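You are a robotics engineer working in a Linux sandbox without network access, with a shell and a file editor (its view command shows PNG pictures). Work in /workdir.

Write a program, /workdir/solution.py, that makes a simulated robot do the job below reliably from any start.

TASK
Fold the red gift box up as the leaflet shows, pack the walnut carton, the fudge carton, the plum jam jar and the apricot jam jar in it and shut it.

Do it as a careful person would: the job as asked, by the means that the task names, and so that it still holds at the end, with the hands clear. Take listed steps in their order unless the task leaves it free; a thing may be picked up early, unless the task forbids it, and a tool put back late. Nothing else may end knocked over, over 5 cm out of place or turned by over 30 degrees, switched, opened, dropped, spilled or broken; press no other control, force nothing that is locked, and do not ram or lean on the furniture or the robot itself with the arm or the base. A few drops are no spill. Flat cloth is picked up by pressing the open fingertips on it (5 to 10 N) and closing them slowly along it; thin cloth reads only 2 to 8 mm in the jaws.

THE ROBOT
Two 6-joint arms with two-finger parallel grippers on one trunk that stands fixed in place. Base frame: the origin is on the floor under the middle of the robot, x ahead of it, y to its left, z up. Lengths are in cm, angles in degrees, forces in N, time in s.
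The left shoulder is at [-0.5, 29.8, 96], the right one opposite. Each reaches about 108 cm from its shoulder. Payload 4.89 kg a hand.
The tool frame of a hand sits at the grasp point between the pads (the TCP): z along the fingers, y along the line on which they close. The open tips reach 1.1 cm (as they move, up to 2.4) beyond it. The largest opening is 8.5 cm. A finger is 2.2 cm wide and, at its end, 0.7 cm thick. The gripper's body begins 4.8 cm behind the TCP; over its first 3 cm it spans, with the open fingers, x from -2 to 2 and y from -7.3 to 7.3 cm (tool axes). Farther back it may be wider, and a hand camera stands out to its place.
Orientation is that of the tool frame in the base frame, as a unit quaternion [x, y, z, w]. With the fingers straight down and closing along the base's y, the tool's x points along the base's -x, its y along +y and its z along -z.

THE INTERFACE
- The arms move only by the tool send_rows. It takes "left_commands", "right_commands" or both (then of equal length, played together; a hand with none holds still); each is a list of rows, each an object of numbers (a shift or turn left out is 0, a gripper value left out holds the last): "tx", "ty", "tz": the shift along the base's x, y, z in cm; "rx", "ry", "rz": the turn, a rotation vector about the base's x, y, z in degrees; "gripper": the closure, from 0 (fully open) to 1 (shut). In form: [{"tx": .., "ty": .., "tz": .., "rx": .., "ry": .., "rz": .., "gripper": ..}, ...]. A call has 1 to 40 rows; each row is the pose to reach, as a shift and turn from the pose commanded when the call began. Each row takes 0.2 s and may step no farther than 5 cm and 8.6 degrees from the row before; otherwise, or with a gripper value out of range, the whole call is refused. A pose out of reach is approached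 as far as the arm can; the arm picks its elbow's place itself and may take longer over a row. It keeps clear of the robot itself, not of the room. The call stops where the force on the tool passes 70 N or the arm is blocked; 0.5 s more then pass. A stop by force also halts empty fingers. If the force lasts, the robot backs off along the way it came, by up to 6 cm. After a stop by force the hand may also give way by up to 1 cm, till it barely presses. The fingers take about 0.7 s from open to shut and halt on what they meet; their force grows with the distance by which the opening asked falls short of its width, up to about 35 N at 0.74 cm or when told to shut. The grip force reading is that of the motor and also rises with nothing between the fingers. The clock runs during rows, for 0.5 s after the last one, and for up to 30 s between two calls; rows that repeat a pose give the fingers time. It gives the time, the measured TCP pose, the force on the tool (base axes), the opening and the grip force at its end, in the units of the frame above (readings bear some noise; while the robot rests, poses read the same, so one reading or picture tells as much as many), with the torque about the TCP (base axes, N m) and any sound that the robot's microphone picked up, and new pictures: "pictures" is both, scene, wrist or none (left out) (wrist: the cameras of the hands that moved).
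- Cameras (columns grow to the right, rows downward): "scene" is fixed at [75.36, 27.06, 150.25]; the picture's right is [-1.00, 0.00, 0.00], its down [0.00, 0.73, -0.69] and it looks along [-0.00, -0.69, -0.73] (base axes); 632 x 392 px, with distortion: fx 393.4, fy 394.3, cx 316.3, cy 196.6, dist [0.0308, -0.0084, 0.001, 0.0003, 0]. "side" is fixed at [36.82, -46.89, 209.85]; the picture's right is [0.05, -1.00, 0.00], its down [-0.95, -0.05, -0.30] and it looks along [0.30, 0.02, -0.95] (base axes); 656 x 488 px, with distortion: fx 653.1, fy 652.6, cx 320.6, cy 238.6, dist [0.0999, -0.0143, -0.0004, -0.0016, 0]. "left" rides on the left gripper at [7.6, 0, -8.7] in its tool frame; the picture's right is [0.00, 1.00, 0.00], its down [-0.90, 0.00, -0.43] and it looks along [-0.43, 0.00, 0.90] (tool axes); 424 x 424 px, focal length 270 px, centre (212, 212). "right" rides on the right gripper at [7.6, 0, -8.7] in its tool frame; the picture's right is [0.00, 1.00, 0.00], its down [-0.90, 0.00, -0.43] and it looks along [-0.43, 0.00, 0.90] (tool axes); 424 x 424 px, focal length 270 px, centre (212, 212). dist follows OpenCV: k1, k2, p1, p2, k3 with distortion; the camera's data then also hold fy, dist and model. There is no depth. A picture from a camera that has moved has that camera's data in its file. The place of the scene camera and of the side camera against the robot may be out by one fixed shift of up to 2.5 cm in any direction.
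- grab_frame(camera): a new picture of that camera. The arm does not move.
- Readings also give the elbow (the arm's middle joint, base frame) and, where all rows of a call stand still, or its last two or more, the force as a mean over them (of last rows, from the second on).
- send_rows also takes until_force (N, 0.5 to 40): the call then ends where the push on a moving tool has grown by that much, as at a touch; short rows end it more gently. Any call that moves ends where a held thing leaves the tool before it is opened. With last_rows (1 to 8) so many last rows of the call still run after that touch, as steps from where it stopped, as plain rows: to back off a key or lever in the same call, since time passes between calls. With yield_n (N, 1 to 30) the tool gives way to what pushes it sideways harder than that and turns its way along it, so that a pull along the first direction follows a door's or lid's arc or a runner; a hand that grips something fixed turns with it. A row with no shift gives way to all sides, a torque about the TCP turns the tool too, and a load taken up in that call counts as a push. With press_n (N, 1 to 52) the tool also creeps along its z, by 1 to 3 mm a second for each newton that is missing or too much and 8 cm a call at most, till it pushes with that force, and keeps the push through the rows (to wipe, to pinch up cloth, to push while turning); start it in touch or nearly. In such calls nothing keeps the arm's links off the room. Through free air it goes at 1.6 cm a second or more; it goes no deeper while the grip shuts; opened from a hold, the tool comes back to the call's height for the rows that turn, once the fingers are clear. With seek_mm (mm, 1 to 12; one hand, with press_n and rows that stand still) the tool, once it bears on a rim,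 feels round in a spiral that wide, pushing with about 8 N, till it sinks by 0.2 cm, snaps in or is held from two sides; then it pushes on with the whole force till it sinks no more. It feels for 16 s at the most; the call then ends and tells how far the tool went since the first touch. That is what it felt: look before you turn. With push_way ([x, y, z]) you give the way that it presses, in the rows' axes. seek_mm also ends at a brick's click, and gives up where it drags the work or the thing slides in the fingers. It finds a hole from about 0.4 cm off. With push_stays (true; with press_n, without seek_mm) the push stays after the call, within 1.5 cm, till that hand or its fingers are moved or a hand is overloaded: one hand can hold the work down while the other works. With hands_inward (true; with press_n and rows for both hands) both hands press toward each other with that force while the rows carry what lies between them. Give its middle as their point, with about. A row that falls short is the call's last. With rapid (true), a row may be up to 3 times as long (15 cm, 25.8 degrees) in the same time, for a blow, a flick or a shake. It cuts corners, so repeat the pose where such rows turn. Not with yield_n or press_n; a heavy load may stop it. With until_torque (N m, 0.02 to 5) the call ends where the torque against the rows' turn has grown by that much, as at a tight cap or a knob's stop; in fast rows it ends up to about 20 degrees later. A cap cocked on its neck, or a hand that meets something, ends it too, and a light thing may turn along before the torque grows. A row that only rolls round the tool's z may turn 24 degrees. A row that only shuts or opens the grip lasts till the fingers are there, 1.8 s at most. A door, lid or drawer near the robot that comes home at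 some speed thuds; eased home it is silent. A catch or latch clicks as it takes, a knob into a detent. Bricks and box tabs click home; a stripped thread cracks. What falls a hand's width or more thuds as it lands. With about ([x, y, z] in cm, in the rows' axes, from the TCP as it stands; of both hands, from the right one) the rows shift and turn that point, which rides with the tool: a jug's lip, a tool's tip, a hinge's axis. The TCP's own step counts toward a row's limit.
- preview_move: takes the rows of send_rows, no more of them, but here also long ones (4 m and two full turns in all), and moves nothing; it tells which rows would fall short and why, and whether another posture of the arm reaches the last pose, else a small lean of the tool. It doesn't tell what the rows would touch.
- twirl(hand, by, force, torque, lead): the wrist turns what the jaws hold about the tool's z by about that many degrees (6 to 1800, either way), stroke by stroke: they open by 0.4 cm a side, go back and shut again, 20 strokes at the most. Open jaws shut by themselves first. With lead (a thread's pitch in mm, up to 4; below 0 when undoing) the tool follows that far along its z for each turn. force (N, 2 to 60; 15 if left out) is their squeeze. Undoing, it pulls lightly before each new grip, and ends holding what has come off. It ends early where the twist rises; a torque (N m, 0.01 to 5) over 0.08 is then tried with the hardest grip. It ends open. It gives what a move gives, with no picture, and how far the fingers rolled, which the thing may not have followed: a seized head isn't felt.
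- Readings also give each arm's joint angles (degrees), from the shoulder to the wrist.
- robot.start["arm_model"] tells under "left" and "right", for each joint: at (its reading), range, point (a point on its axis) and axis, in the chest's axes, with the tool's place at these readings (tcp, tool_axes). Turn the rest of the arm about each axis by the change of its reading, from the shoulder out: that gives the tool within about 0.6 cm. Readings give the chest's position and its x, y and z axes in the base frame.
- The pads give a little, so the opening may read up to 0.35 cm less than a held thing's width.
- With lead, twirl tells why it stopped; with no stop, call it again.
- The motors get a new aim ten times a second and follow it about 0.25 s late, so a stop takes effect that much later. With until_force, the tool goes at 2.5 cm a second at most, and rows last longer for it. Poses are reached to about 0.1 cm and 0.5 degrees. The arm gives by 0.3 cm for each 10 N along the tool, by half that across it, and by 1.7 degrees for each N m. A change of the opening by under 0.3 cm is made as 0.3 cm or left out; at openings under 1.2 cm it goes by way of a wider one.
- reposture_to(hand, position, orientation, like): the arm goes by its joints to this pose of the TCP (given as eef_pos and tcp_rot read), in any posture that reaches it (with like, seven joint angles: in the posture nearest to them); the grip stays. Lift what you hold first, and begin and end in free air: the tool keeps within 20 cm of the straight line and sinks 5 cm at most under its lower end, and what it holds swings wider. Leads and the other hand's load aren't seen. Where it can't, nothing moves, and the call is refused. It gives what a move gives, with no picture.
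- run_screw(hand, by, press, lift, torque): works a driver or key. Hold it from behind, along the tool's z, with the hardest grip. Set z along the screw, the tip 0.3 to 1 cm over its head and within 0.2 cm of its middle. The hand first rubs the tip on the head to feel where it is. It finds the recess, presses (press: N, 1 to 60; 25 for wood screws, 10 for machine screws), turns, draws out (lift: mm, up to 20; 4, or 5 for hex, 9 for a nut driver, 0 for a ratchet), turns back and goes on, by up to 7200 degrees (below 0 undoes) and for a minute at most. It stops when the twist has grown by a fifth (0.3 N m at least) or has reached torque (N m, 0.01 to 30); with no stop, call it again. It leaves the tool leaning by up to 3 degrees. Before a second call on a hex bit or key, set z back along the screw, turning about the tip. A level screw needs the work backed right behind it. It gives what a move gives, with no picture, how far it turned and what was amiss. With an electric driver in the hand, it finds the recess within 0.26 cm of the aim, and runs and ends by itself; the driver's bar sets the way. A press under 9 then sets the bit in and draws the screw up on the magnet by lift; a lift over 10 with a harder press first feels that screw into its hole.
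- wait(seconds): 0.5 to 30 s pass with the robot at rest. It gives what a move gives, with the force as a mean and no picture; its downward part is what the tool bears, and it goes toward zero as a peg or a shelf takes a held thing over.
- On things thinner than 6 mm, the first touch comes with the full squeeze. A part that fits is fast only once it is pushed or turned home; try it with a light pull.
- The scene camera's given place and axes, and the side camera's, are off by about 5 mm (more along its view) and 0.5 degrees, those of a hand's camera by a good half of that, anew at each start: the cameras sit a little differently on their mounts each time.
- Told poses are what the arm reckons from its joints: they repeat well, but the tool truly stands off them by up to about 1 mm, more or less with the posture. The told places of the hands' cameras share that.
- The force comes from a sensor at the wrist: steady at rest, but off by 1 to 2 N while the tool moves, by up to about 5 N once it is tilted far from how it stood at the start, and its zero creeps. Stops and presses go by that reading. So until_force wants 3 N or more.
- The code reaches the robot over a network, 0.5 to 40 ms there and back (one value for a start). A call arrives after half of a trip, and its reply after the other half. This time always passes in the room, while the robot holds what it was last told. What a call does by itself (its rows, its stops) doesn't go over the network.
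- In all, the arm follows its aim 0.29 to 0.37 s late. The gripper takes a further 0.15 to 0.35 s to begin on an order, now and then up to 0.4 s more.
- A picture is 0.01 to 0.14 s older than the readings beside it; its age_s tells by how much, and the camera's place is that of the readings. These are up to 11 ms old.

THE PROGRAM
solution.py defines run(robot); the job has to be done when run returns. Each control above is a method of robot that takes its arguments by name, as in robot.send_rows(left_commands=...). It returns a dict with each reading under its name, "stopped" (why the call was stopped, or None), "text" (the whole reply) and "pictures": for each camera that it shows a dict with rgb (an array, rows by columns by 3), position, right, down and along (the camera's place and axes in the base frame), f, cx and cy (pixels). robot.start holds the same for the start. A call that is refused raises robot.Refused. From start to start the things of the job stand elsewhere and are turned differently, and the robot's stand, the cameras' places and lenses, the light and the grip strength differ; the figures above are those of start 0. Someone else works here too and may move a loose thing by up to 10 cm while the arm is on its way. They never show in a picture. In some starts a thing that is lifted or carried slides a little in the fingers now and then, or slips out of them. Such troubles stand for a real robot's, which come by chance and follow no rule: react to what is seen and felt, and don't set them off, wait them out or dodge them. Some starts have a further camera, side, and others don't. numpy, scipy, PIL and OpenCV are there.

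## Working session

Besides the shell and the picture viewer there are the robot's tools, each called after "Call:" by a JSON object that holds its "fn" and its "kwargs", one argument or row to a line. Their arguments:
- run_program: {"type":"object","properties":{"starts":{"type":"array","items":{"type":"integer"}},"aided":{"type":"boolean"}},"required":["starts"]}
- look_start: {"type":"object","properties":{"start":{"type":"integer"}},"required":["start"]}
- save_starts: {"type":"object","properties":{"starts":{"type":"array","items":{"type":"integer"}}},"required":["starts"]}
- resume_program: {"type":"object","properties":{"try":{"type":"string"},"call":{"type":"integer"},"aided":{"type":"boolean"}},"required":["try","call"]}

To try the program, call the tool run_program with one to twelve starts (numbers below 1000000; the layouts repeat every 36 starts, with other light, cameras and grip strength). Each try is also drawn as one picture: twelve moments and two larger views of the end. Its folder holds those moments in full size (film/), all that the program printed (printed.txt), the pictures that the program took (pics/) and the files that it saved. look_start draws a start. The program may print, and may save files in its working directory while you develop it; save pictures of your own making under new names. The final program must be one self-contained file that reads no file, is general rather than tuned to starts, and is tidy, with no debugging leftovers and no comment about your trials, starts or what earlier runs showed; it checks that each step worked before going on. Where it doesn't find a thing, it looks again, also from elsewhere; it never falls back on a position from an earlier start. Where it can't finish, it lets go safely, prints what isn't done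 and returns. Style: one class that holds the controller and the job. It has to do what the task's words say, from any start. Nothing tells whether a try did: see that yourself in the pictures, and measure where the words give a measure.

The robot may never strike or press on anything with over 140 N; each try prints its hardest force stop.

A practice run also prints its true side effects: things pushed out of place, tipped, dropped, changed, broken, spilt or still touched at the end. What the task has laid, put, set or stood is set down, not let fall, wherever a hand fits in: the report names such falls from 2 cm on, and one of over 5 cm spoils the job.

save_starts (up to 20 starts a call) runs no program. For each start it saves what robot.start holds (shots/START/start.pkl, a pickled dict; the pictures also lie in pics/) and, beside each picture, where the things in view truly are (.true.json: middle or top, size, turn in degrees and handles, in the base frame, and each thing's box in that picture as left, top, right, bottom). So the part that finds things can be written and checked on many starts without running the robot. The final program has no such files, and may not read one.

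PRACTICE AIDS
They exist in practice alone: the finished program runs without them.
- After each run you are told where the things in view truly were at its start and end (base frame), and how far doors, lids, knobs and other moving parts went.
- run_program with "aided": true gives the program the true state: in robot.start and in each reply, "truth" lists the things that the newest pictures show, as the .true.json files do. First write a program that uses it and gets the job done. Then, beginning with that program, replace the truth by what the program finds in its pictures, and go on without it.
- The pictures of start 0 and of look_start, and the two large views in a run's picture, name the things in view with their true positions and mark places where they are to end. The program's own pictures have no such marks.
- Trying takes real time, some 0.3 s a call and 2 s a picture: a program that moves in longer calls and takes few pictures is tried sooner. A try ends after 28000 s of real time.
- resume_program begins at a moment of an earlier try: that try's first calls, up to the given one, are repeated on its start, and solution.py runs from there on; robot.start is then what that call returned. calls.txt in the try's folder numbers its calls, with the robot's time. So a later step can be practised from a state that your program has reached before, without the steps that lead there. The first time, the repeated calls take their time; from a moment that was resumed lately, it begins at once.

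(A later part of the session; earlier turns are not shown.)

```bash
cd /workdir; mkdir -p tools view; cat > tools/summ.py <<'E'
import pickle, json, glob, numpy as np
for s in range(36):
    d=pickle.load(open(f'shots/{s}/start.pkl','rb'))
    T={}
    for f in glob.glob(f'shots/{s}/pics/*.true.json'):
        for t in json.load(open(f))['things']: T[t['name']]=t
    print(s, list(d['pictures']), 'L',d['left_eef_pos'],'R',d['right_eef_pos'], 'scene',d['pictures']['scene']['position'], d['pictures']['scene']['rgb'].shape)
    for n,t in T.items():
        if 'size' in t: print('    ',n,t.get('centre',t.get('top')),t['size'],t['yaw'])
E
python3 tools/summ.py | head -330
```

```text
0 ['scene', 'right', 'left', 'side'] L [56.04, 0.07, 101.74] R [55.39, -52.74, 105.62] scene [ 75.36  27.06 150.25] (392, 632, 3)
     red gift box [74.7, -34.1, 74.1] [19.6, 12.3, 0.3] -83.0
     walnut carton [88.1, -9.5, 75.1] [4.5, 7.5, 2.2] -63.0
     red gift box inside [75.1, -34.0, 74.3] [15.2, 9.6] -83.0
     fudge carton [88.9, -53.5, 75.1] [4.5, 7.5, 2.2] -94.0
     plum jam jar [70.1, -4.7, 76.0] [4.2, 4.2, 4.1] -65.0
     apricot jam jar [82.2, -64.0, 76.0] [4.2, 4.2, 4.1] -72.0
     jar lid [72.5, 12.0, 75.3] [10.2, 10.2, 2.7] 0.0
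1 ['scene', 'right', 'left', 'side'] L [55.96, 3.29, 107.34] R [40.22, -44.81, 101.77] scene [ 85.28  26.25 156.87] (392, 632, 3)
     red gift box [78.1, -35.3, 74.1] [19.6, 12.3, 0.3] -93.0
     walnut carton [90.9, -12.5, 75.1] [4.5, 7.5, 2.2] -84.0
     red gift box inside [78.5, -35.3, 74.3] [15.2, 9.6] -93.0
     fudge carton [92.4, -55.1, 75.1] [4.5, 7.5, 2.2] -116.0
     plum jam jar [78.6, -1.0, 76.0] [4.2, 4.2, 4.1] -121.0
     apricot jam jar [71.3, -61.2, 76.0] [4.2, 4.2, 4.1] -62.0
     jar lid [72.5, 12.0, 75.3] [10.2, 10.2, 2.7] 0.0
     airlock cap [83.5, 8.5, 74.8] [4.1, 4.1, 1.6] 0.0
     sauerkraut jar [77.5, 27.0, 80.2] [11.0, 11.0, 12.5] -90.0
     airlock float [83.5, 15.5, 75.7] [2.1, 2.1, 3.4] 0.0
2 ['scene', 'right', 'left', 'side'] L [64.67, 0.56, 98.53] R [53.49, -50.05, 101.61] scene [ 97.1   29.72 143.64] (392, 632, 3)
     red gift box [78.1, -29.1, 74.1] [19.6, 12.3, 0.3] -95.0
     walnut carton [92.2, -5.5, 75.1] [4.5, 7.5, 2.2] -89.0
     red gift box inside [78.5, -29.1, 74.3] [15.2, 9.6] -95.0
     fudge carton [87.1, -53.8, 75.1] [4.5, 7.5, 2.2] -62.0
     plum jam jar [64.5, -2.2, 76.0] [4.2, 4.2, 4.1] -94.0
     apricot jam jar [70.2, -59.9, 76.0] [4.2, 4.2, 4.1] -107.0
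     jar lid [72.5, 12.0, 75.3] [10.2, 10.2, 2.7] 0.0
     airlock cap [83.5, 8.5, 74.8] [4.1, 4.1, 1.6] 0.0
     airlock float [83.5, 15.5, 75.7] [2.1, 2.1, 3.4] 0.0
     sauerkraut jar [77.5, 27.0, 80.2] [11.0, 11.0, 12.5] -90.0
3 ['scene', 'right', 'left', 'side'] L [64.62, 2.79, 99.39] R [48.3, -42.84, 99.05] scene [ 31.3    7.89 153.02] (392, 632, 3)
     red gift box [80.0, -30.9, 74.1] [19.6, 12.3, 0.3] -91.0
     walnut carton [101.9, -11.8, 75.1] [4.5, 7.5, 2.2] -87.0
     red gift box inside [80.4, -30.9, 74.3] [15.2, 9.6] -91.0
     fudge carton [91.0, -53.1, 75.1] [4.5, 7.5, 2.2] -90.0
     plum jam jar [70.9, -0.2, 76.0] [4.2, 4.2, 4.1] -69.0
     apricot jam jar [73.4, -59.3, 76.0] [4.2, 4.2, 4.1] -103.0
     jar lid [72.5, 12.0, 75.3] [10.2, 10.2, 2.7] 0.0
     airlock cap [83.5, 8.5, 74.8] [4.1, 4.1, 1.6] 0.0
     airlock float [83.5, 15.5, 75.7] [2.1, 2.1, 3.4] 0.0
     sauerkraut jar [77.5, 27.0, 80.2] [11.0, 11.0, 12.5] -90.0
4 ['scene', 'right', 'left', 'side'] L [55.83, -4.65, 106.03] R [54.37, -57.87, 97.75] scene [ 94.93  58.33 173.43] (392, 632, 3)
     red gift box [73.2, -34.9, 74.1] [19.6, 12.3, 0.3] -96.0
     walnut carton [86.1, -5.4, 75.1] [4.5, 7.5, 2.2] -87.0
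     red gift box inside [73.6, -34.9, 74.3] [15.2, 9.6] -96.0
     fudge carton [89.4, -58.7, 75.1] [4.5, 7.5, 2.2] -84.0
     plum jam jar [82.0, 1.7, 76.0] [4.2, 4.2, 4.1] -76.0
     apricot jam jar [67.7, -60.7, 76.0] [4.2, 4.2, 4.1] -97.0
     jar lid [72.5, 12.0, 75.3] [10.2, 10.2, 2.7] 0.0
5 ['scene', 'right', 'left', 'side'] L [56.04, 1.19, 100.03] R [48.08, -42.87, 106.01] scene [ 73.89  35.34 140.9 ] (392, 632, 3)
     red gift box [78.5, -32.7, 74.1] [19.6, 12.3, 0.3] -84.0
     walnut carton [93.6, -10.3, 75.1] [4.5, 7.5, 2.2] -119.0
     red gift box inside [78.9, -32.7, 74.3] [15.2, 9.6] -84.0
     fudge carton [91.9, -55.1, 75.1] [4.5, 7.5, 2.2] -90.0
     plum jam jar [67.6, -5.0, 76.0] [4.2, 4.2, 4.1] -73.0
     apricot jam jar [76.8, -60.6, 76.0] [4.2, 4.2, 4.1] -111.0
     jar lid [72.5, 12.0, 75.3] [10.2, 10.2, 2.7] 0.0
     airlock cap [83.5, 8.5, 74.8] [4.1, 4.1, 1.6] 0.0
     airlock float [83.5, 15.5, 75.7] [2.1, 2.1, 3.4] 0.0
     sauerkraut jar [77.5, 27.0, 80.2] [11.0, 11.0, 12.5] -90.0
6 ['scene', 'right', 'left', 'side'] L [56.04, -1.11, 105.54] R [47.57, -42.32, 103.59] scene [ 97.    19.91 157.67] (392, 632, 3)
     red gift box [73.1, -28.2, 74.1] [19.6, 12.3, 0.3] -84.0
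     walnut carton [94.4, -4.4, 75.1] [4.5, 7.5, 2.2] -111.0
     red gift box inside [73.5, -28.2, 74.3] [15.2, 9.6] -84.0
     fudge carton [87.0, -54.7, 75.1] [4.5, 7.5, 2.2] -95.0
     plum jam jar [81.7, -1.4, 76.0] [4.2, 4.2, 4.1] -57.0
     apricot jam jar [68.1, -57.8, 76.0] [4.2, 4.2, 4.1] -58.0
     jar lid [72.5, 12.0, 75.3] [10.2, 10.2, 2.7] 0.0
7 ['scene', 'right', 'left', 'side'] L [55.37, 8.76, 101.55] R [54.89, -50.99, 99.54] scene [ 40.82   8.3  166.47] (392, 632, 3)
     red gift box [76.2, -26.4, 74.1] [19.6, 12.3, 0.3] -94.0
     walnut carton [96.9, -8.5, 75.1] [4.5, 7.5, 2.2] -69.0
     red gift box inside [76.6, -26.4, 74.3] [15.2, 9.6] -94.0
     fudge carton [86.7, -54.2, 75.1] [4.5, 7.5, 2.2] -106.0
     plum jam jar [85.6, -0.2, 76.0] [4.2, 4.2, 4.1] -119.0
     apricot jam jar [77.5, -59.4, 76.0] [4.2, 4.2, 4.1] -98.0
     jar lid [72.5, 12.0, 75.3] [10.2, 10.2, 2.7] 0.0
     sauerkraut jar [77.5, 27.0, 80.2] [11.0, 11.0, 12.5] -90.0
     airlock cap [83.5, 8.5, 74.8] [4.1, 4.1, 1.6] 0.0
8 ['scene', 'right', 'left', 'side'] L [55.3, 8.87, 103.03] R [59.92, -50.23, 107.76] scene [101.9   70.06 159.82] (392, 632, 3)
     red gift box [73.9, -27.1, 74.1] [19.6, 12.3, 0.3] -86.0
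     walnut carton [95.7, -5.0, 75.1] [4.5, 7.5, 2.2] -100.0
     red gift box inside [74.3, -27.1, 74.3] [15.2, 9.6] -86.0
     fudge carton [90.4, -54.8, 75.1] [4.5, 7.5, 2.2] -83.0
     plum jam jar [87.0, 1.2, 76.0] [4.2, 4.2, 4.1] -74.0
     apricot jam jar [84.7, -65.2, 76.0] [4.2, 4.2, 4.1] -66.0
     jar lid [72.5, 12.0, 75.3] [10.2, 10.2, 2.7] 0.0
     sauerkraut jar [77.5, 27.0, 80.2] [11.0, 11.0, 12.5] -90.0
     airlock cap [83.5, 8.5, 74.8] [4.1, 4.1, 1.6] 0.0
9 ['scene', 'right', 'left', 'side'] L [55.69, 6.36, 105.23] R [50.87, -41.75, 99.77] scene [ 91.78  21.63 163.77] (392, 632, 3)
     red gift box [77.2, -29.9, 74.1] [19.6, 12.3, 0.3] -93.0
     walnut carton [95.5, -11.0, 75.1] [4.5, 7.5, 2.2] -116.0
     red gift box inside [77.6, -29.9, 74.3] [15.2, 9.6] -93.0
     fudge carton [88.2, -58.6, 75.1] [4.5, 7.5, 2.2] -120.0
     plum jam jar [71.5, -2.5, 76.0] [4.2, 4.2, 4.1] -71.0
     apricot jam jar [74.4, -60.5, 76.0] [4.2, 4.2, 4.1] -114.0
     jar lid [72.5, 12.0, 75.3] [10.2, 10.2, 2.7] 0.0
     sauerkraut jar [77.5, 27.0, 80.2] [11.0, 11.0, 12.5] -90.0
     airlock cap [83.5, 8.5, 74.8] [4.1, 4.1, 1.6] 0.0
     airlock float [83.5, 15.5, 75.7] [2.1, 2.1, 3.4] 0.0
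10 ['scene', 'right', 'left', 'side'] L [56.07, -0.46, 107.41] R [50.2, -44.1, 99.6] scene [ 83.56  25.38 156.68] (392, 632, 3)
     red gift box [73.5, -31.0, 74.1] [19.6, 12.3, 0.3] -88.0
     walnut carton [84.5, -5.6, 75.1] [4.5, 7.5, 2.2] -110.0
     red gift box inside [73.9, -31.0, 74.3] [15.2, 9.6] -88.0
     fudge carton [91.9, -50.9, 75.1] [4.5, 7.5, 2.2] -64.0
     plum jam jar [72.4, 0.7, 76.0] [4.2, 4.2, 4.1] -109.0
     apricot jam jar [88.5, -60.4, 76.0] [4.2, 4.2, 4.1] -90.0
     jar lid [72.5, 12.0, 75.3] [10.2, 10.2, 2.7] 0.0
11 ['scene', 'right', 'left', 'side'] L [55.9, -3.94, 98.03] R [47.84, -46.29, 108.04] scene [105.64  16.35 157.78] (392, 632, 3)
     red gift box [78.7, -35.4, 74.1] [19.6, 12.3, 0.3] -86.0
     walnut carton [95.6, -14.6, 75.1] [4.5, 7.5, 2.2] -79.0
     red gift box inside [79.1, -35.4, 74.3] [15.2, 9.6] -86.0
     fudge carton [90.5, -54.0, 75.1] [4.5, 7.5, 2.2] -90.0
     plum jam jar [67.0, -0.5, 76.0] [4.2, 4.2, 4.1] -64.0
     apricot jam jar [77.9, -63.1, 76.0] [4.2, 4.2, 4.1] -88.0
     jar lid [72.5, 12.0, 75.3] [10.2, 10.2, 2.7] 0.0
     airlock cap [83.5, 8.5, 74.8] [4.1, 4.1, 1.6] 0.0
     airlock float [83.5, 15.5, 75.7] [2.1, 2.1, 3.4] 0.0
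     sauerkraut jar [77.5, 27.0, 80.2] [11.0, 11.0, 12.5] -90.0
12 ['scene', 'right', 'left', 'side'] L [59.5, 4.3, 98.17] R [51.45, -60.29, 100.97] scene [ 91.3   33.96 146.08] (392, 632, 3)
     red gift box [77.8, -29.9, 74.1] [19.6, 12.3, 0.3] -87.0
     walnut carton [92.4, -9.2, 75.1] [4.5, 7.5, 2.2] -109.0
     red gift box inside [78.2, -29.9, 74.3] [15.2, 9.6] -87.0
     fudge carton [90.5, -55.7, 75.1] [4.5, 7.5, 2.2] -110.0
     plum jam jar [67.4, -1.8, 76.0] [4.2, 4.2, 4.1] -74.0
     apricot jam jar [67.8, -59.0, 76.0] [4.2, 4.2, 4.1] -52.0
     jar lid [72.5, 12.0, 75.3] [10.2, 10.2, 2.7] 0.0
     airlock cap [83.5, 8.5, 74.8] [4.1, 4.1, 1.6] 0.0
     airlock float [83.5, 15.5, 75.7] [2.1, 2.1, 3.4] 0.0
     sauerkraut jar [77.5, 27.0, 80.2] [11.0, 11.0, 12.5] -90.0
13 ['scene', 'right', 'left', 'side'] L [43.96, 47.93, 101.57] R [58.38, -53.62, 107.54] scene [ 24.51  51.31 170.44] (392, 632, 3)
     red gift box [77.2, -33.4, 74.1] [19.6, 12.3, 0.3] -81.0
     walnut carton [87.8, -9.3, 75.1] [4.5, 7.5, 2.2] -62.0
     red gift box inside [77.6, -33.3, 74.3] [15.2, 9.6] -81.0
     fudge carton [91.8, -51.3, 75.1] [4.5, 7.5, 2.2] -84.0
     plum jam jar [84.2, 0.7, 76.0] [4.2, 4.2, 4.1] -67.0
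     apricot jam jar [65.9, -61.3, 76.0] [4.2, 4.2, 4.1] -62.0
     stoneware weight [70.5, 41.0, 75.4] [7.8, 7.8, 2.9] 0.0
     airlock body [81.5, 41.0, 77.7] [3.4, 3.4, 6.6] 0.0
14 ['scene', 'right', 'left', 'side'] L [55.99, -2.09, 104.73] R [50.29, -52.83, 97.41] scene [ 81.98  18.95 160.17] (392, 632, 3)
     red gift box [76.6, -29.0, 74.1] [19.6, 12.3, 0.3] -101.0
     walnut carton [95.1, -4.8, 75.1] [4.5, 7.5, 2.2] -82.0
     red gift box inside [76.9, -29.0, 74.3] [15.2, 9.6] -101.0
     fudge carton [84.9, -53.3, 75.1] [4.5, 7.5, 2.2] -122.0
     plum jam jar [67.3, -1.5, 76.0] [4.2, 4.2, 4.1] -76.0
     apricot jam jar [73.8, -59.2, 76.0] [4.2, 4.2, 4.1] -91.0
     jar lid [72.5, 12.0, 75.3] [10.2, 10.2, 2.7] 0.0
15 ['scene', 'right', 'left', 'side'] L [55.87, 4.37, 103.84] R [46.74, -46.38, 97.91] scene [ 42.47   6.78 168.34] (392, 632, 3)
     red gift box [73.0, -33.5, 74.1] [19.6, 12.3, 0.3] -81.0
     walnut carton [94.5, -7.0, 75.1] [4.5, 7.5, 2.2] -105.0
     red gift box inside [73.4, -33.4, 74.3] [15.2, 9.6] -81.0
     fudge carton [85.5, -58.1, 75.1] [4.5, 7.5, 2.2] -58.0
     plum jam jar [88.9, 0.2, 76.0] [4.2, 4.2, 4.1] -91.0
     apricot jam jar [65.9, -55.5, 76.0] [4.2, 4.2, 4.1] -67.0
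     jar lid [72.5, 12.0, 75.3] [10.2, 10.2, 2.7] 0.0
     sauerkraut jar [77.5, 27.0, 80.2] [11.0, 11.0, 12.5] -90.0
16 ['scene', 'right', 'left', 'side'] L [55.97, 3.21, 106.54] R [39.78, -47.77, 98.7] scene [ 60.84  18.1  164.79] (392, 632, 3)
     red gift box [76.3, -33.9, 74.1] [19.6, 12.3, 0.3] -88.0
     walnut carton [93.4, -8.6, 75.1] [4.5, 7.5, 2.2] -94.0
     red gift box inside [76.7, -33.9, 74.3] [15.2, 9.6] -88.0
     fudge carton [89.9, -54.8, 75.1] [4.5, 7.5, 2.2] -100.0
     plum jam jar [70.6, -0.3, 76.0] [4.2, 4.2, 4.1] -78.0
     apricot jam jar [85.2, -61.9, 76.0] [4.2, 4.2, 4.1] -90.0
     jar lid [72.5, 12.0, 75.3] [10.2, 10.2, 2.7] 0.0
     airlock cap [83.5, 8.5, 74.8] [4.1, 4.1, 1.6] 0.0
     sauerkraut jar [77.5, 27.0, 80.2] [11.0, 11.0, 12.5] -90.0
     airlock float [83.5, 15.5, 75.7] [2.1, 2.1, 3.4] 0.0
17 ['scene', 'right', 'left', 'side'] L [56.01, 2.46, 107.32] R [40.19, -46.72, 102.64] scene [ 30.05 -80.75 163.78] (392, 632, 3)
     red gift box [74.4, -32.1, 74.1] [19.6, 12.3, 0.3] -80.0
     walnut carton [97.9, -7.6, 75.1] [4.5, 7.5, 2.2] -88.0
     red gift box inside [74.8, -32.0, 74.3] [15.2, 9.6] -80.0
     fudge carton [89.5, -58.4, 75.1] [4.5, 7.5, 2.2] -111.0
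     plum jam jar [83.5, -1.1, 76.0] [4.2, 4.2, 4.1] -73.0
     apricot jam jar [64.9, -51.3, 76.0] [4.2, 4.2, 4.1] -92.0
     jar lid [72.5, 12.0, 75.3] [10.2, 10.2, 2.7] 0.0
     airlock cap [83.5, 8.5, 74.8] [4.1, 4.1, 1.6] 0.0
     sauerkraut jar [77.5, 27.0, 80.2] [11.0, 11.0, 12.5] -90.0
     airlock float [83.5, 15.5, 75.7] [2.1, 2.1, 3.4] 0.0
18 ['scene', 'right', 'left', 'side'] L [64.43, 6.16, 100.87] R [51.91, -43.64, 103.76] scene [ 29.46  20.9  148.69] (392, 632, 3)
     red gift box [72.4, -31.4, 74.1] [19.6, 12.3, 0.3] -78.0
     walnut carton [85.1, -3.7, 75.1] [4.5, 7.5, 2.2] -89.0
     red gift box inside [72.8, -31.3, 74.3] [15.2, 9.6] -78.0
     fudge carton [89.4, -47.6, 75.1] [4.5, 7.5, 2.2] -66.0
     plum jam jar [66.3, 0.4, 76.0] [4.2, 4.2, 4.1] -71.0
     apricot jam jar [81.1, -60.6, 76.0] [4.2, 4.2, 4.1] -128.0
     jar lid [72.5, 12.0, 75.3] [10.2, 10.2, 2.7] 0.0
     airlock cap [83.5, 8.5, 74.8] [4.1, 4.1, 1.6] 0.0
     airlock float [83.5, 15.5, 75.7] [2.1, 2.1, 3.4] 0.0
     sauerkraut jar [77.5, 27.0, 80.2] [11.0, 11.0, 12.5] -90.0
19 ['scene', 'right', 'left', 'side'] L [56.0, -2.15, 98.91] R [46.45, -49.6, 105.34] scene [ 44.87   2.1  168.31] (392, 632, 3)
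     red gift box [72.6, -30.6, 74.1] [19.6, 12.3, 0.3] -108.0
     walnut carton [103.0, -18.1, 75.1] [4.5, 7.5, 2.2] -109.0
     red gift box inside [73.0, -30.7, 74.3] [15.2, 9.6] -108.0
     fudge carton [91.6, -55.6, 75.1] [4.5, 7.5, 2.2] -88.0
     plum jam jar [70.0, 0.6, 76.0] [4.2, 4.2, 4.1] -116.0
     apricot jam jar [80.8, -60.4, 76.0] [4.2, 4.2, 4.1] -129.0
     jar lid [72.5, 12.0, 75.3] [10.2, 10.2, 2.7] 0.0
     airlock cap [83.5, 8.5, 74.8] [4.1, 4.1, 1.6] 0.0
20 ['scene', 'right', 'left', 'side'] L [64.69, -0.23, 97.61] R [46.74, -47.52, 100.38] scene [ 85.89  30.6  145.55] (392, 632, 3)
     red gift box [78.1, -25.3, 74.1] [19.6, 12.3, 0.3] -96.0
     walnut carton [97.3, -6.0, 75.1] [4.5, 7.5, 2.2] -95.0
     red gift box inside [78.5, -25.3, 74.3] [15.2, 9.6] -96.0
     fudge carton [86.6, -59.4, 75.1] [4.5, 7.5, 2.2] -64.0
     plum jam jar [65.4, -9.8, 76.0] [4.2, 4.2, 4.1] -66.0
     apricot jam jar [66.8, -53.8, 76.0] [4.2, 4.2, 4.1] -69.0
     jar lid [72.5, 12.0, 75.3] [10.2, 10.2, 2.7] 0.0
     airlock cap [83.5, 8.5, 74.8] [4.1, 4.1, 1.6] 0.0
     airlock float [83.5, 15.5, 75.7] [2.1, 2.1, 3.4] 0.0
     sauerkraut jar [77.5, 27.0, 80.2] [11.0, 11.0, 12.5] -90.0
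21 ['scene', 'right', 'left', 'side'] L [55.96, 2.93, 107.92] R [47.16, -41.77, 104.38] scene [ 69.32  30.59 154.85] (392, 632, 3)
     red gift box [73.3, -30.6, 74.1] [19.6, 12.3, 0.3] -79.0
     walnut carton [87.3, -6.7, 75.1] [4.5, 7.5, 2.2] -71.0
     red gift box inside [73.7, -30.6, 74.3] [15.2, 9.6] -79.0
     fudge carton [91.9, -52.4, 75.1] [4.5, 7.5, 2.2] -79.0
     plum jam jar [82.4, 1.5, 76.0] [4.2, 4.2, 4.1] -117.0
     apricot jam jar [68.4, -55.9, 76.0] [4.2, 4.2, 4.1] -74.0
     jar lid [72.5, 12.0, 75.3] [10.2, 10.2, 2.7] 0.0
     airlock cap [83.5, 8.5, 74.8] [4.1, 4.1, 1.6] 0.0
22 ['scene', 'right', 'left', 'side'] L [56.06, 0.69, 99.75] R [59.38, -52.83, 107.45] scene [ 20.63   7.35 196.95] (392, 632, 3)
     red gift box [79.2, -33.7, 74.1] [19.6, 12.3, 0.3] -93.0
     walnut carton [98.5, -11.5, 75.1] [4.5, 7.5, 2.2] -66.0
     red gift box inside [79.6, -33.7, 74.3] [15.2, 9.6] -93.0
     fudge carton [90.4, -53.7, 75.1] [4.5, 7.5, 2.2] -68.0
     plum jam jar [70.7, 1.0, 76.0] [4.2, 4.2, 4.1] -127.0
     apricot jam jar [68.3, -59.4, 76.0] [4.2, 4.2, 4.1] -78.0
     jar lid [72.5, 12.0, 75.3] [10.2, 10.2, 2.7] 0.0
     airlock cap [83.5, 8.5, 74.8] [4.1, 4.1, 1.6] 0.0
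     airlock float [83.5, 15.5, 75.7] [2.1, 2.1, 3.4] 0.0
23 ['scene', 'right', 'left', 'side'] L [64.56, 4.42, 100.44] R [42.64, -47.75, 99.3] scene [ 47.29   8.12 168.35] (392, 632, 3)
     red gift box [74.9, -33.4, 74.1] [19.6, 12.3, 0.3] -89.0
     walnut carton [89.9, -7.4, 75.1] [4.5, 7.5, 2.2] -56.0
     red gift box inside [75.3, -33.4, 74.3] [15.2, 9.6] -89.0
     fudge carton [90.1, -54.4, 75.1] [4.5, 7.5, 2.2] -121.0
     plum jam jar [72.9, -1.8, 76.0] [4.2, 4.2, 4.1] -112.0
     apricot jam jar [82.6, -64.6, 76.0] [4.2, 4.2, 4.1] -104.0
     jar lid [72.5, 12.0, 75.3] [10.2, 10.2, 2.7] 0.0
     airlock cap [83.5, 8.5, 74.8] [4.1, 4.1, 1.6] 0.0
     airlock float [83.5, 15.5, 75.7] [2.1, 2.1, 3.4] 0.0
     sauerkraut jar [77.5, 27.0, 80.2] [11.0, 11.0, 12.5] -90.0
24 ['scene', 'right', 'left', 'side'] L [56.05, -0.78, 105.99] R [46.9, -42.84, 102.18] scene [ 89.94  31.15 150.45] (392, 632, 3)
     red gift box [74.3, -27.7, 74.1] [19.6, 12.3, 0.3] -82.0
     walnut carton [98.3, -7.6, 75.1] [4.5, 7.5, 2.2] -103.0
     red gift box inside [74.7, -27.6, 74.3] [15.2, 9.6] -82.0
     fudge carton [84.5, -58.4, 75.1] [4.5, 7.5, 2.2] -69.0
     plum jam jar [80.0, 1.0, 76.0] [4.2, 4.2, 4.1] -66.0
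     apricot jam jar [68.1, -57.3, 76.0] [4.2, 4.2, 4.1] -72.0
     jar lid [72.5, 12.0, 75.3] [10.2, 10.2, 2.7] 0.0
25 ['scene', 'right', 'left', 'side'] L [56.62, 54.54, 100.45] R [54.14, -49.16, 100.85] scene [ 32.26 -71.02 184.71] (392, 632, 3)
     red gift box [78.5, -27.5, 74.1] [19.6, 12.3, 0.3] -95.0
     walnut carton [93.1, -8.4, 75.1] [4.5, 7.5, 2.2] -110.0
     red gift box inside [78.9, -27.6, 74.3] [15.2, 9.6] -95.0
     fudge carton [88.7, -57.1, 75.1] [4.5, 7.5, 2.2] -106.0
     plum jam jar [90.1, 1.8, 76.0] [4.2, 4.2, 4.1] -127.0
     apricot jam jar [75.0, -65.3, 76.0] [4.2, 4.2, 4.1] -70.0
     stoneware weight [70.5, 41.0, 75.4] [7.8, 7.8, 2.9] 0.0
     airlock body [81.5, 41.0, 77.7] [3.4, 3.4, 6.6] 0.0
     airlock holder [81.5, 41.0, 75.0] [6.0, 6.0, 2.0] 0.0
     sauerkraut jar [77.5, 27.0, 80.2] [11.0, 11.0, 12.5] -90.0
26 ['scene', 'right', 'left', 'side'] L [56.0, 0.02, 101.2] R [51.68, -54.56, 105.61] scene [ 73.24  31.26 149.08] (392, 632, 3)
     red gift box [75.4, -27.5, 74.1] [19.6, 12.3, 0.3] -96.0
     walnut carton [86.7, -1.8, 75.1] [4.5, 7.5, 2.2] -114.0
     red gift box inside [75.8, -27.6, 74.3] [15.2, 9.6] -96.0
     fudge carton [85.3, -57.8, 75.1] [4.5, 7.5, 2.2] -124.0
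     plum jam jar [69.1, -4.5, 76.0] [4.2, 4.2, 4.1] -118.0
     apricot jam jar [70.0, -63.9, 76.0] [4.2, 4.2, 4.1] -110.0
     jar lid [72.5, 12.0, 75.3] [10.2, 10.2, 2.7] 0.0
     airlock cap [83.5, 8.5, 74.8] [4.1, 4.1, 1.6] 0.0
27 ['scene', 'right', 'left', 'side'] L [57.75, 52.11, 98.27] R [54.4, -57.64, 98.04] scene [ 31.16  68.77 154.19] (392, 632, 3)
     red gift box [73.6, -31.2, 74.1] [19.6, 12.3, 0.3] -70.0
     walnut carton [91.4, -7.9, 75.1] [4.5, 7.5, 2.2] -100.0
     red gift box inside [74.0, -31.1, 74.3] [15.2, 9.6] -70.0
     fudge carton [88.5, -59.0, 75.1] [4.5, 7.5, 2.2] -111.0
     plum jam jar [76.5, -1.2, 76.0] [4.2, 4.2, 4.1] -120.0
     apricot jam jar [76.9, -65.4, 76.0] [4.2, 4.2, 4.1] -119.0
     stoneware weight [70.5, 41.0, 75.4] [7.8, 7.8, 2.9] 0.0
     airlock body [81.5, 41.0, 77.7] [3.4, 3.4, 6.6] 0.0
     airlock holder [81.5, 41.0, 75.0] [6.0, 6.0, 2.0] 0.0
     sauerkraut jar [77.5, 27.0, 80.2] [11.0, 11.0, 12.5] -90.0
28 ['scene', 'right', 'left', 'side'] L [64.49, 4.52, 97.2] R [46.24, -45.35, 98.61] scene [ 36.82  -0.51 168.12] (392, 632, 3)
     red gift box [73.5, -28.6, 74.1] [19.6, 12.3, 0.3] -99.0
     walnut carton [95.0, -6.0, 75.1] [4.5, 7.5, 2.2] -110.0
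     red gift box inside [73.8, -28.7, 74.3] [15.2, 9.6] -99.0
     fudge carton [83.3, -51.6, 75.1] [4.5, 7.5, 2.2] -80.0
     plum jam jar [66.5, -4.8, 76.0] [4.2, 4.2, 4.1] -73.0
     apricot jam jar [76.0, -64.4, 76.0] [4.2, 4.2, 4.1] -97.0
     jar lid [72.5, 12.0, 75.3] [10.2, 10.2, 2.7] 0.0
     airlock cap [83.5, 8.5, 74.8] [4.1, 4.1, 1.6] 0.0
     airlock float [83.5, 15.5, 75.7] [2.1, 2.1, 3.4] 0.0
     sauerkraut jar [77.5, 27.0, 80.2] [11.0, 11.0, 12.5] -90.0
29 ['scene', 'right', 'left', 'side'] L [55.78, 5.36, 106.44] R [55.08, -49.24, 101.47] scene [ 85.74  28.23 156.81] (392, 632, 3)
     red gift box [74.9, -29.9, 74.1] [19.6, 12.3, 0.3] -95.0
     walnut carton [87.5, -5.6, 75.1] [4.5, 7.5, 2.2] -71.0
     red gift box inside [75.3, -30.0, 74.3] [15.2, 9.6] -95.0
     fudge carton [89.5, -50.6, 75.1] [4.5, 7.5, 2.2] -91.0
     plum jam jar [67.0, -6.3, 76.0] [4.2, 4.2, 4.1] -89.0
     apricot jam jar [74.1, -59.0, 76.0] [4.2, 4.2, 4.1] -82.0
     jar lid [72.5, 12.0, 75.3] [10.2, 10.2, 2.7] 0.0
     sauerkraut jar [77.5, 27.0, 80.2] [11.0, 11.0, 12.5] -90.0
30 ['scene', 'right', 'left', 'side'] L [55.93, -3.84, 107.34] R [55.47, -46.72, 97.53] scene [106.65  12.04 162.31] (392, 632, 3)
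     red gift box [75.3, -29.3, 74.1] [19.6, 12.3, 0.3] -85.0
     walnut carton [87.1, -2.8, 75.1] [4.5, 7.5, 2.2] -92.0
     red gift box inside [75.7, -29.2, 74.3] [15.2, 9.6] -85.0
     fudge carton [88.8, -55.7, 75.1] [4.5, 7.5, 2.2] -84.0
     plum jam jar [65.5, -0.3, 76.0] [4.2, 4.2, 4.1] -74.0
     apricot jam jar [66.2, -60.5, 76.0] [4.2, 4.2, 4.1] -78.0
     jar lid [72.5, 12.0, 75.3] [10.2, 10.2, 2.7] 0.0
31 ['scene', 'right', 'left', 'side'] L [55.93, -4.02, 104.35] R [49.34, -48.44, 100.36] scene [ 72.35  26.86 154.72] (392, 632, 3)
     red gift box [78.8, -30.1, 74.1] [19.6, 12.3, 0.3] -86.0
     walnut carton [99.4, -9.2, 75.1] [4.5, 7.5, 2.2] -109.0
     red gift box inside [79.2, -30.1, 74.3] [15.2, 9.6] -86.0
     fudge carton [82.4, -59.3, 75.1] [4.5, 7.5, 2.2] -94.0
     plum jam jar [67.6, -0.6, 76.0] [4.2, 4.2, 4.1] -87.0
     apricot jam jar [66.4, -61.1, 76.0] [4.2, 4.2, 4.1] -80.0
     jar lid [72.5, 12.0, 75.3] [10.2, 10.2, 2.7] 0.0
32 ['scene', 'right', 'left', 'side'] L [55.93, -3.64, 101.58] R [56.14, -51.18, 106.72] scene [ 90.61  37.34 143.12] (392, 632, 3)
     red gift box [77.8, -34.7, 74.1] [19.6, 12.3, 0.3] -98.0
     walnut carton [87.1, -6.3, 75.1] [4.5, 7.5, 2.2] -88.0
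     red gift box inside [78.2, -34.7, 74.3] [15.2, 9.6] -98.0
     fudge carton [91.0, -54.7, 75.1] [4.5, 7.5, 2.2] -119.0
     plum jam jar [71.5, 1.4, 76.0] [4.2, 4.2, 4.1] -68.0
     apricot jam jar [66.5, -56.8, 76.0] [4.2, 4.2, 4.1] -117.0
     jar lid [72.5, 12.0, 75.3] [10.2, 10.2, 2.7] 0.0
     airlock cap [83.5, 8.5, 74.8] [4.1, 4.1, 1.6] 0.0
33 ['scene', 'right', 'left', 'side'] L [55.77, 5.68, 107.68] R [40.85, -46.89, 98.15] scene [ 42.49  10.38 167.43] (392, 632, 3)
     red gift box [74.1, -33.9, 74.1] [19.6, 12.3, 0.3] -83.0
     walnut carton [98.5, -9.4, 75.1] [4.5, 7.5, 2.2] -105.0
     red gift box inside [74.5, -33.8, 74.3] [15.2, 9.6] -83.0
     fudge carton [89.9, -57.5, 75.1] [4.5, 7.5, 2.2] -68.0
     plum jam jar [82.8, 2.1, 76.0] [4.2, 4.2, 4.1] -104.0
     apricot jam jar [71.2, -61.0, 76.0] [4.2, 4.2, 4.1] -96.0
     jar lid [72.5, 12.0, 75.3] [10.2, 10.2, 2.7] 0.0
```

```bash
cd /workdir; cat > tools/mont.py <<'E'
import sys, cv2, numpy as np
def mont(files, out, cols, w=None, labels=None):
    ims=[cv2.imread(f) if isinstance(f,str) else f for f in files]
    if w: ims=[cv2.resize(i,(w,int(i.shape[0]*w/i.shape[1])),interpolation=cv2.INTER_AREA if w<i.shape[1] else cv2.INTER_CUBIC) for i in ims]
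    H=max(i.shape[0] for i in ims); W=max(i.shape[1] for i in ims)
    rows=(len(ims)+cols-1)//cols
    M=np.zeros((rows*H,cols*W,3),np.uint8)
    for k,i in enumerate(ims):
        r,c=divmod(k,cols); M[r*H:r*H+i.shape[0],c*W:c*W+i.shape[1]]=i
        l=labels[k] if labels else (files[k][-28:] if isinstance(files[k],str) else str(k))
        cv2.putText(M,l,(c*W+3,r*H+14),0,0.45,(0,255,255),1)
    cv2.imwrite(out,M)
if __name__=='__main__':
    mont(sys.argv[4:],sys.argv[1],int(sys.argv[2]),int(sys.argv[3]))
E
python3 tools/mont.py view/a.png 3 632 $(for i in 0 1 2 3 4 5 6 7 8 9 10 11; do echo shots/$i/pics/000_scene.png; done)
python3 -c "
import cv2
i=cv2.imread('shots/0/pics/000_side.png')
cv2.imwrite('view/b.png',cv2.resize(i[20:330,140:580],None,fx=3.5,fy=3.5,interpolation=cv2.INTER_CUBIC))"
```

```text
(no output)
```

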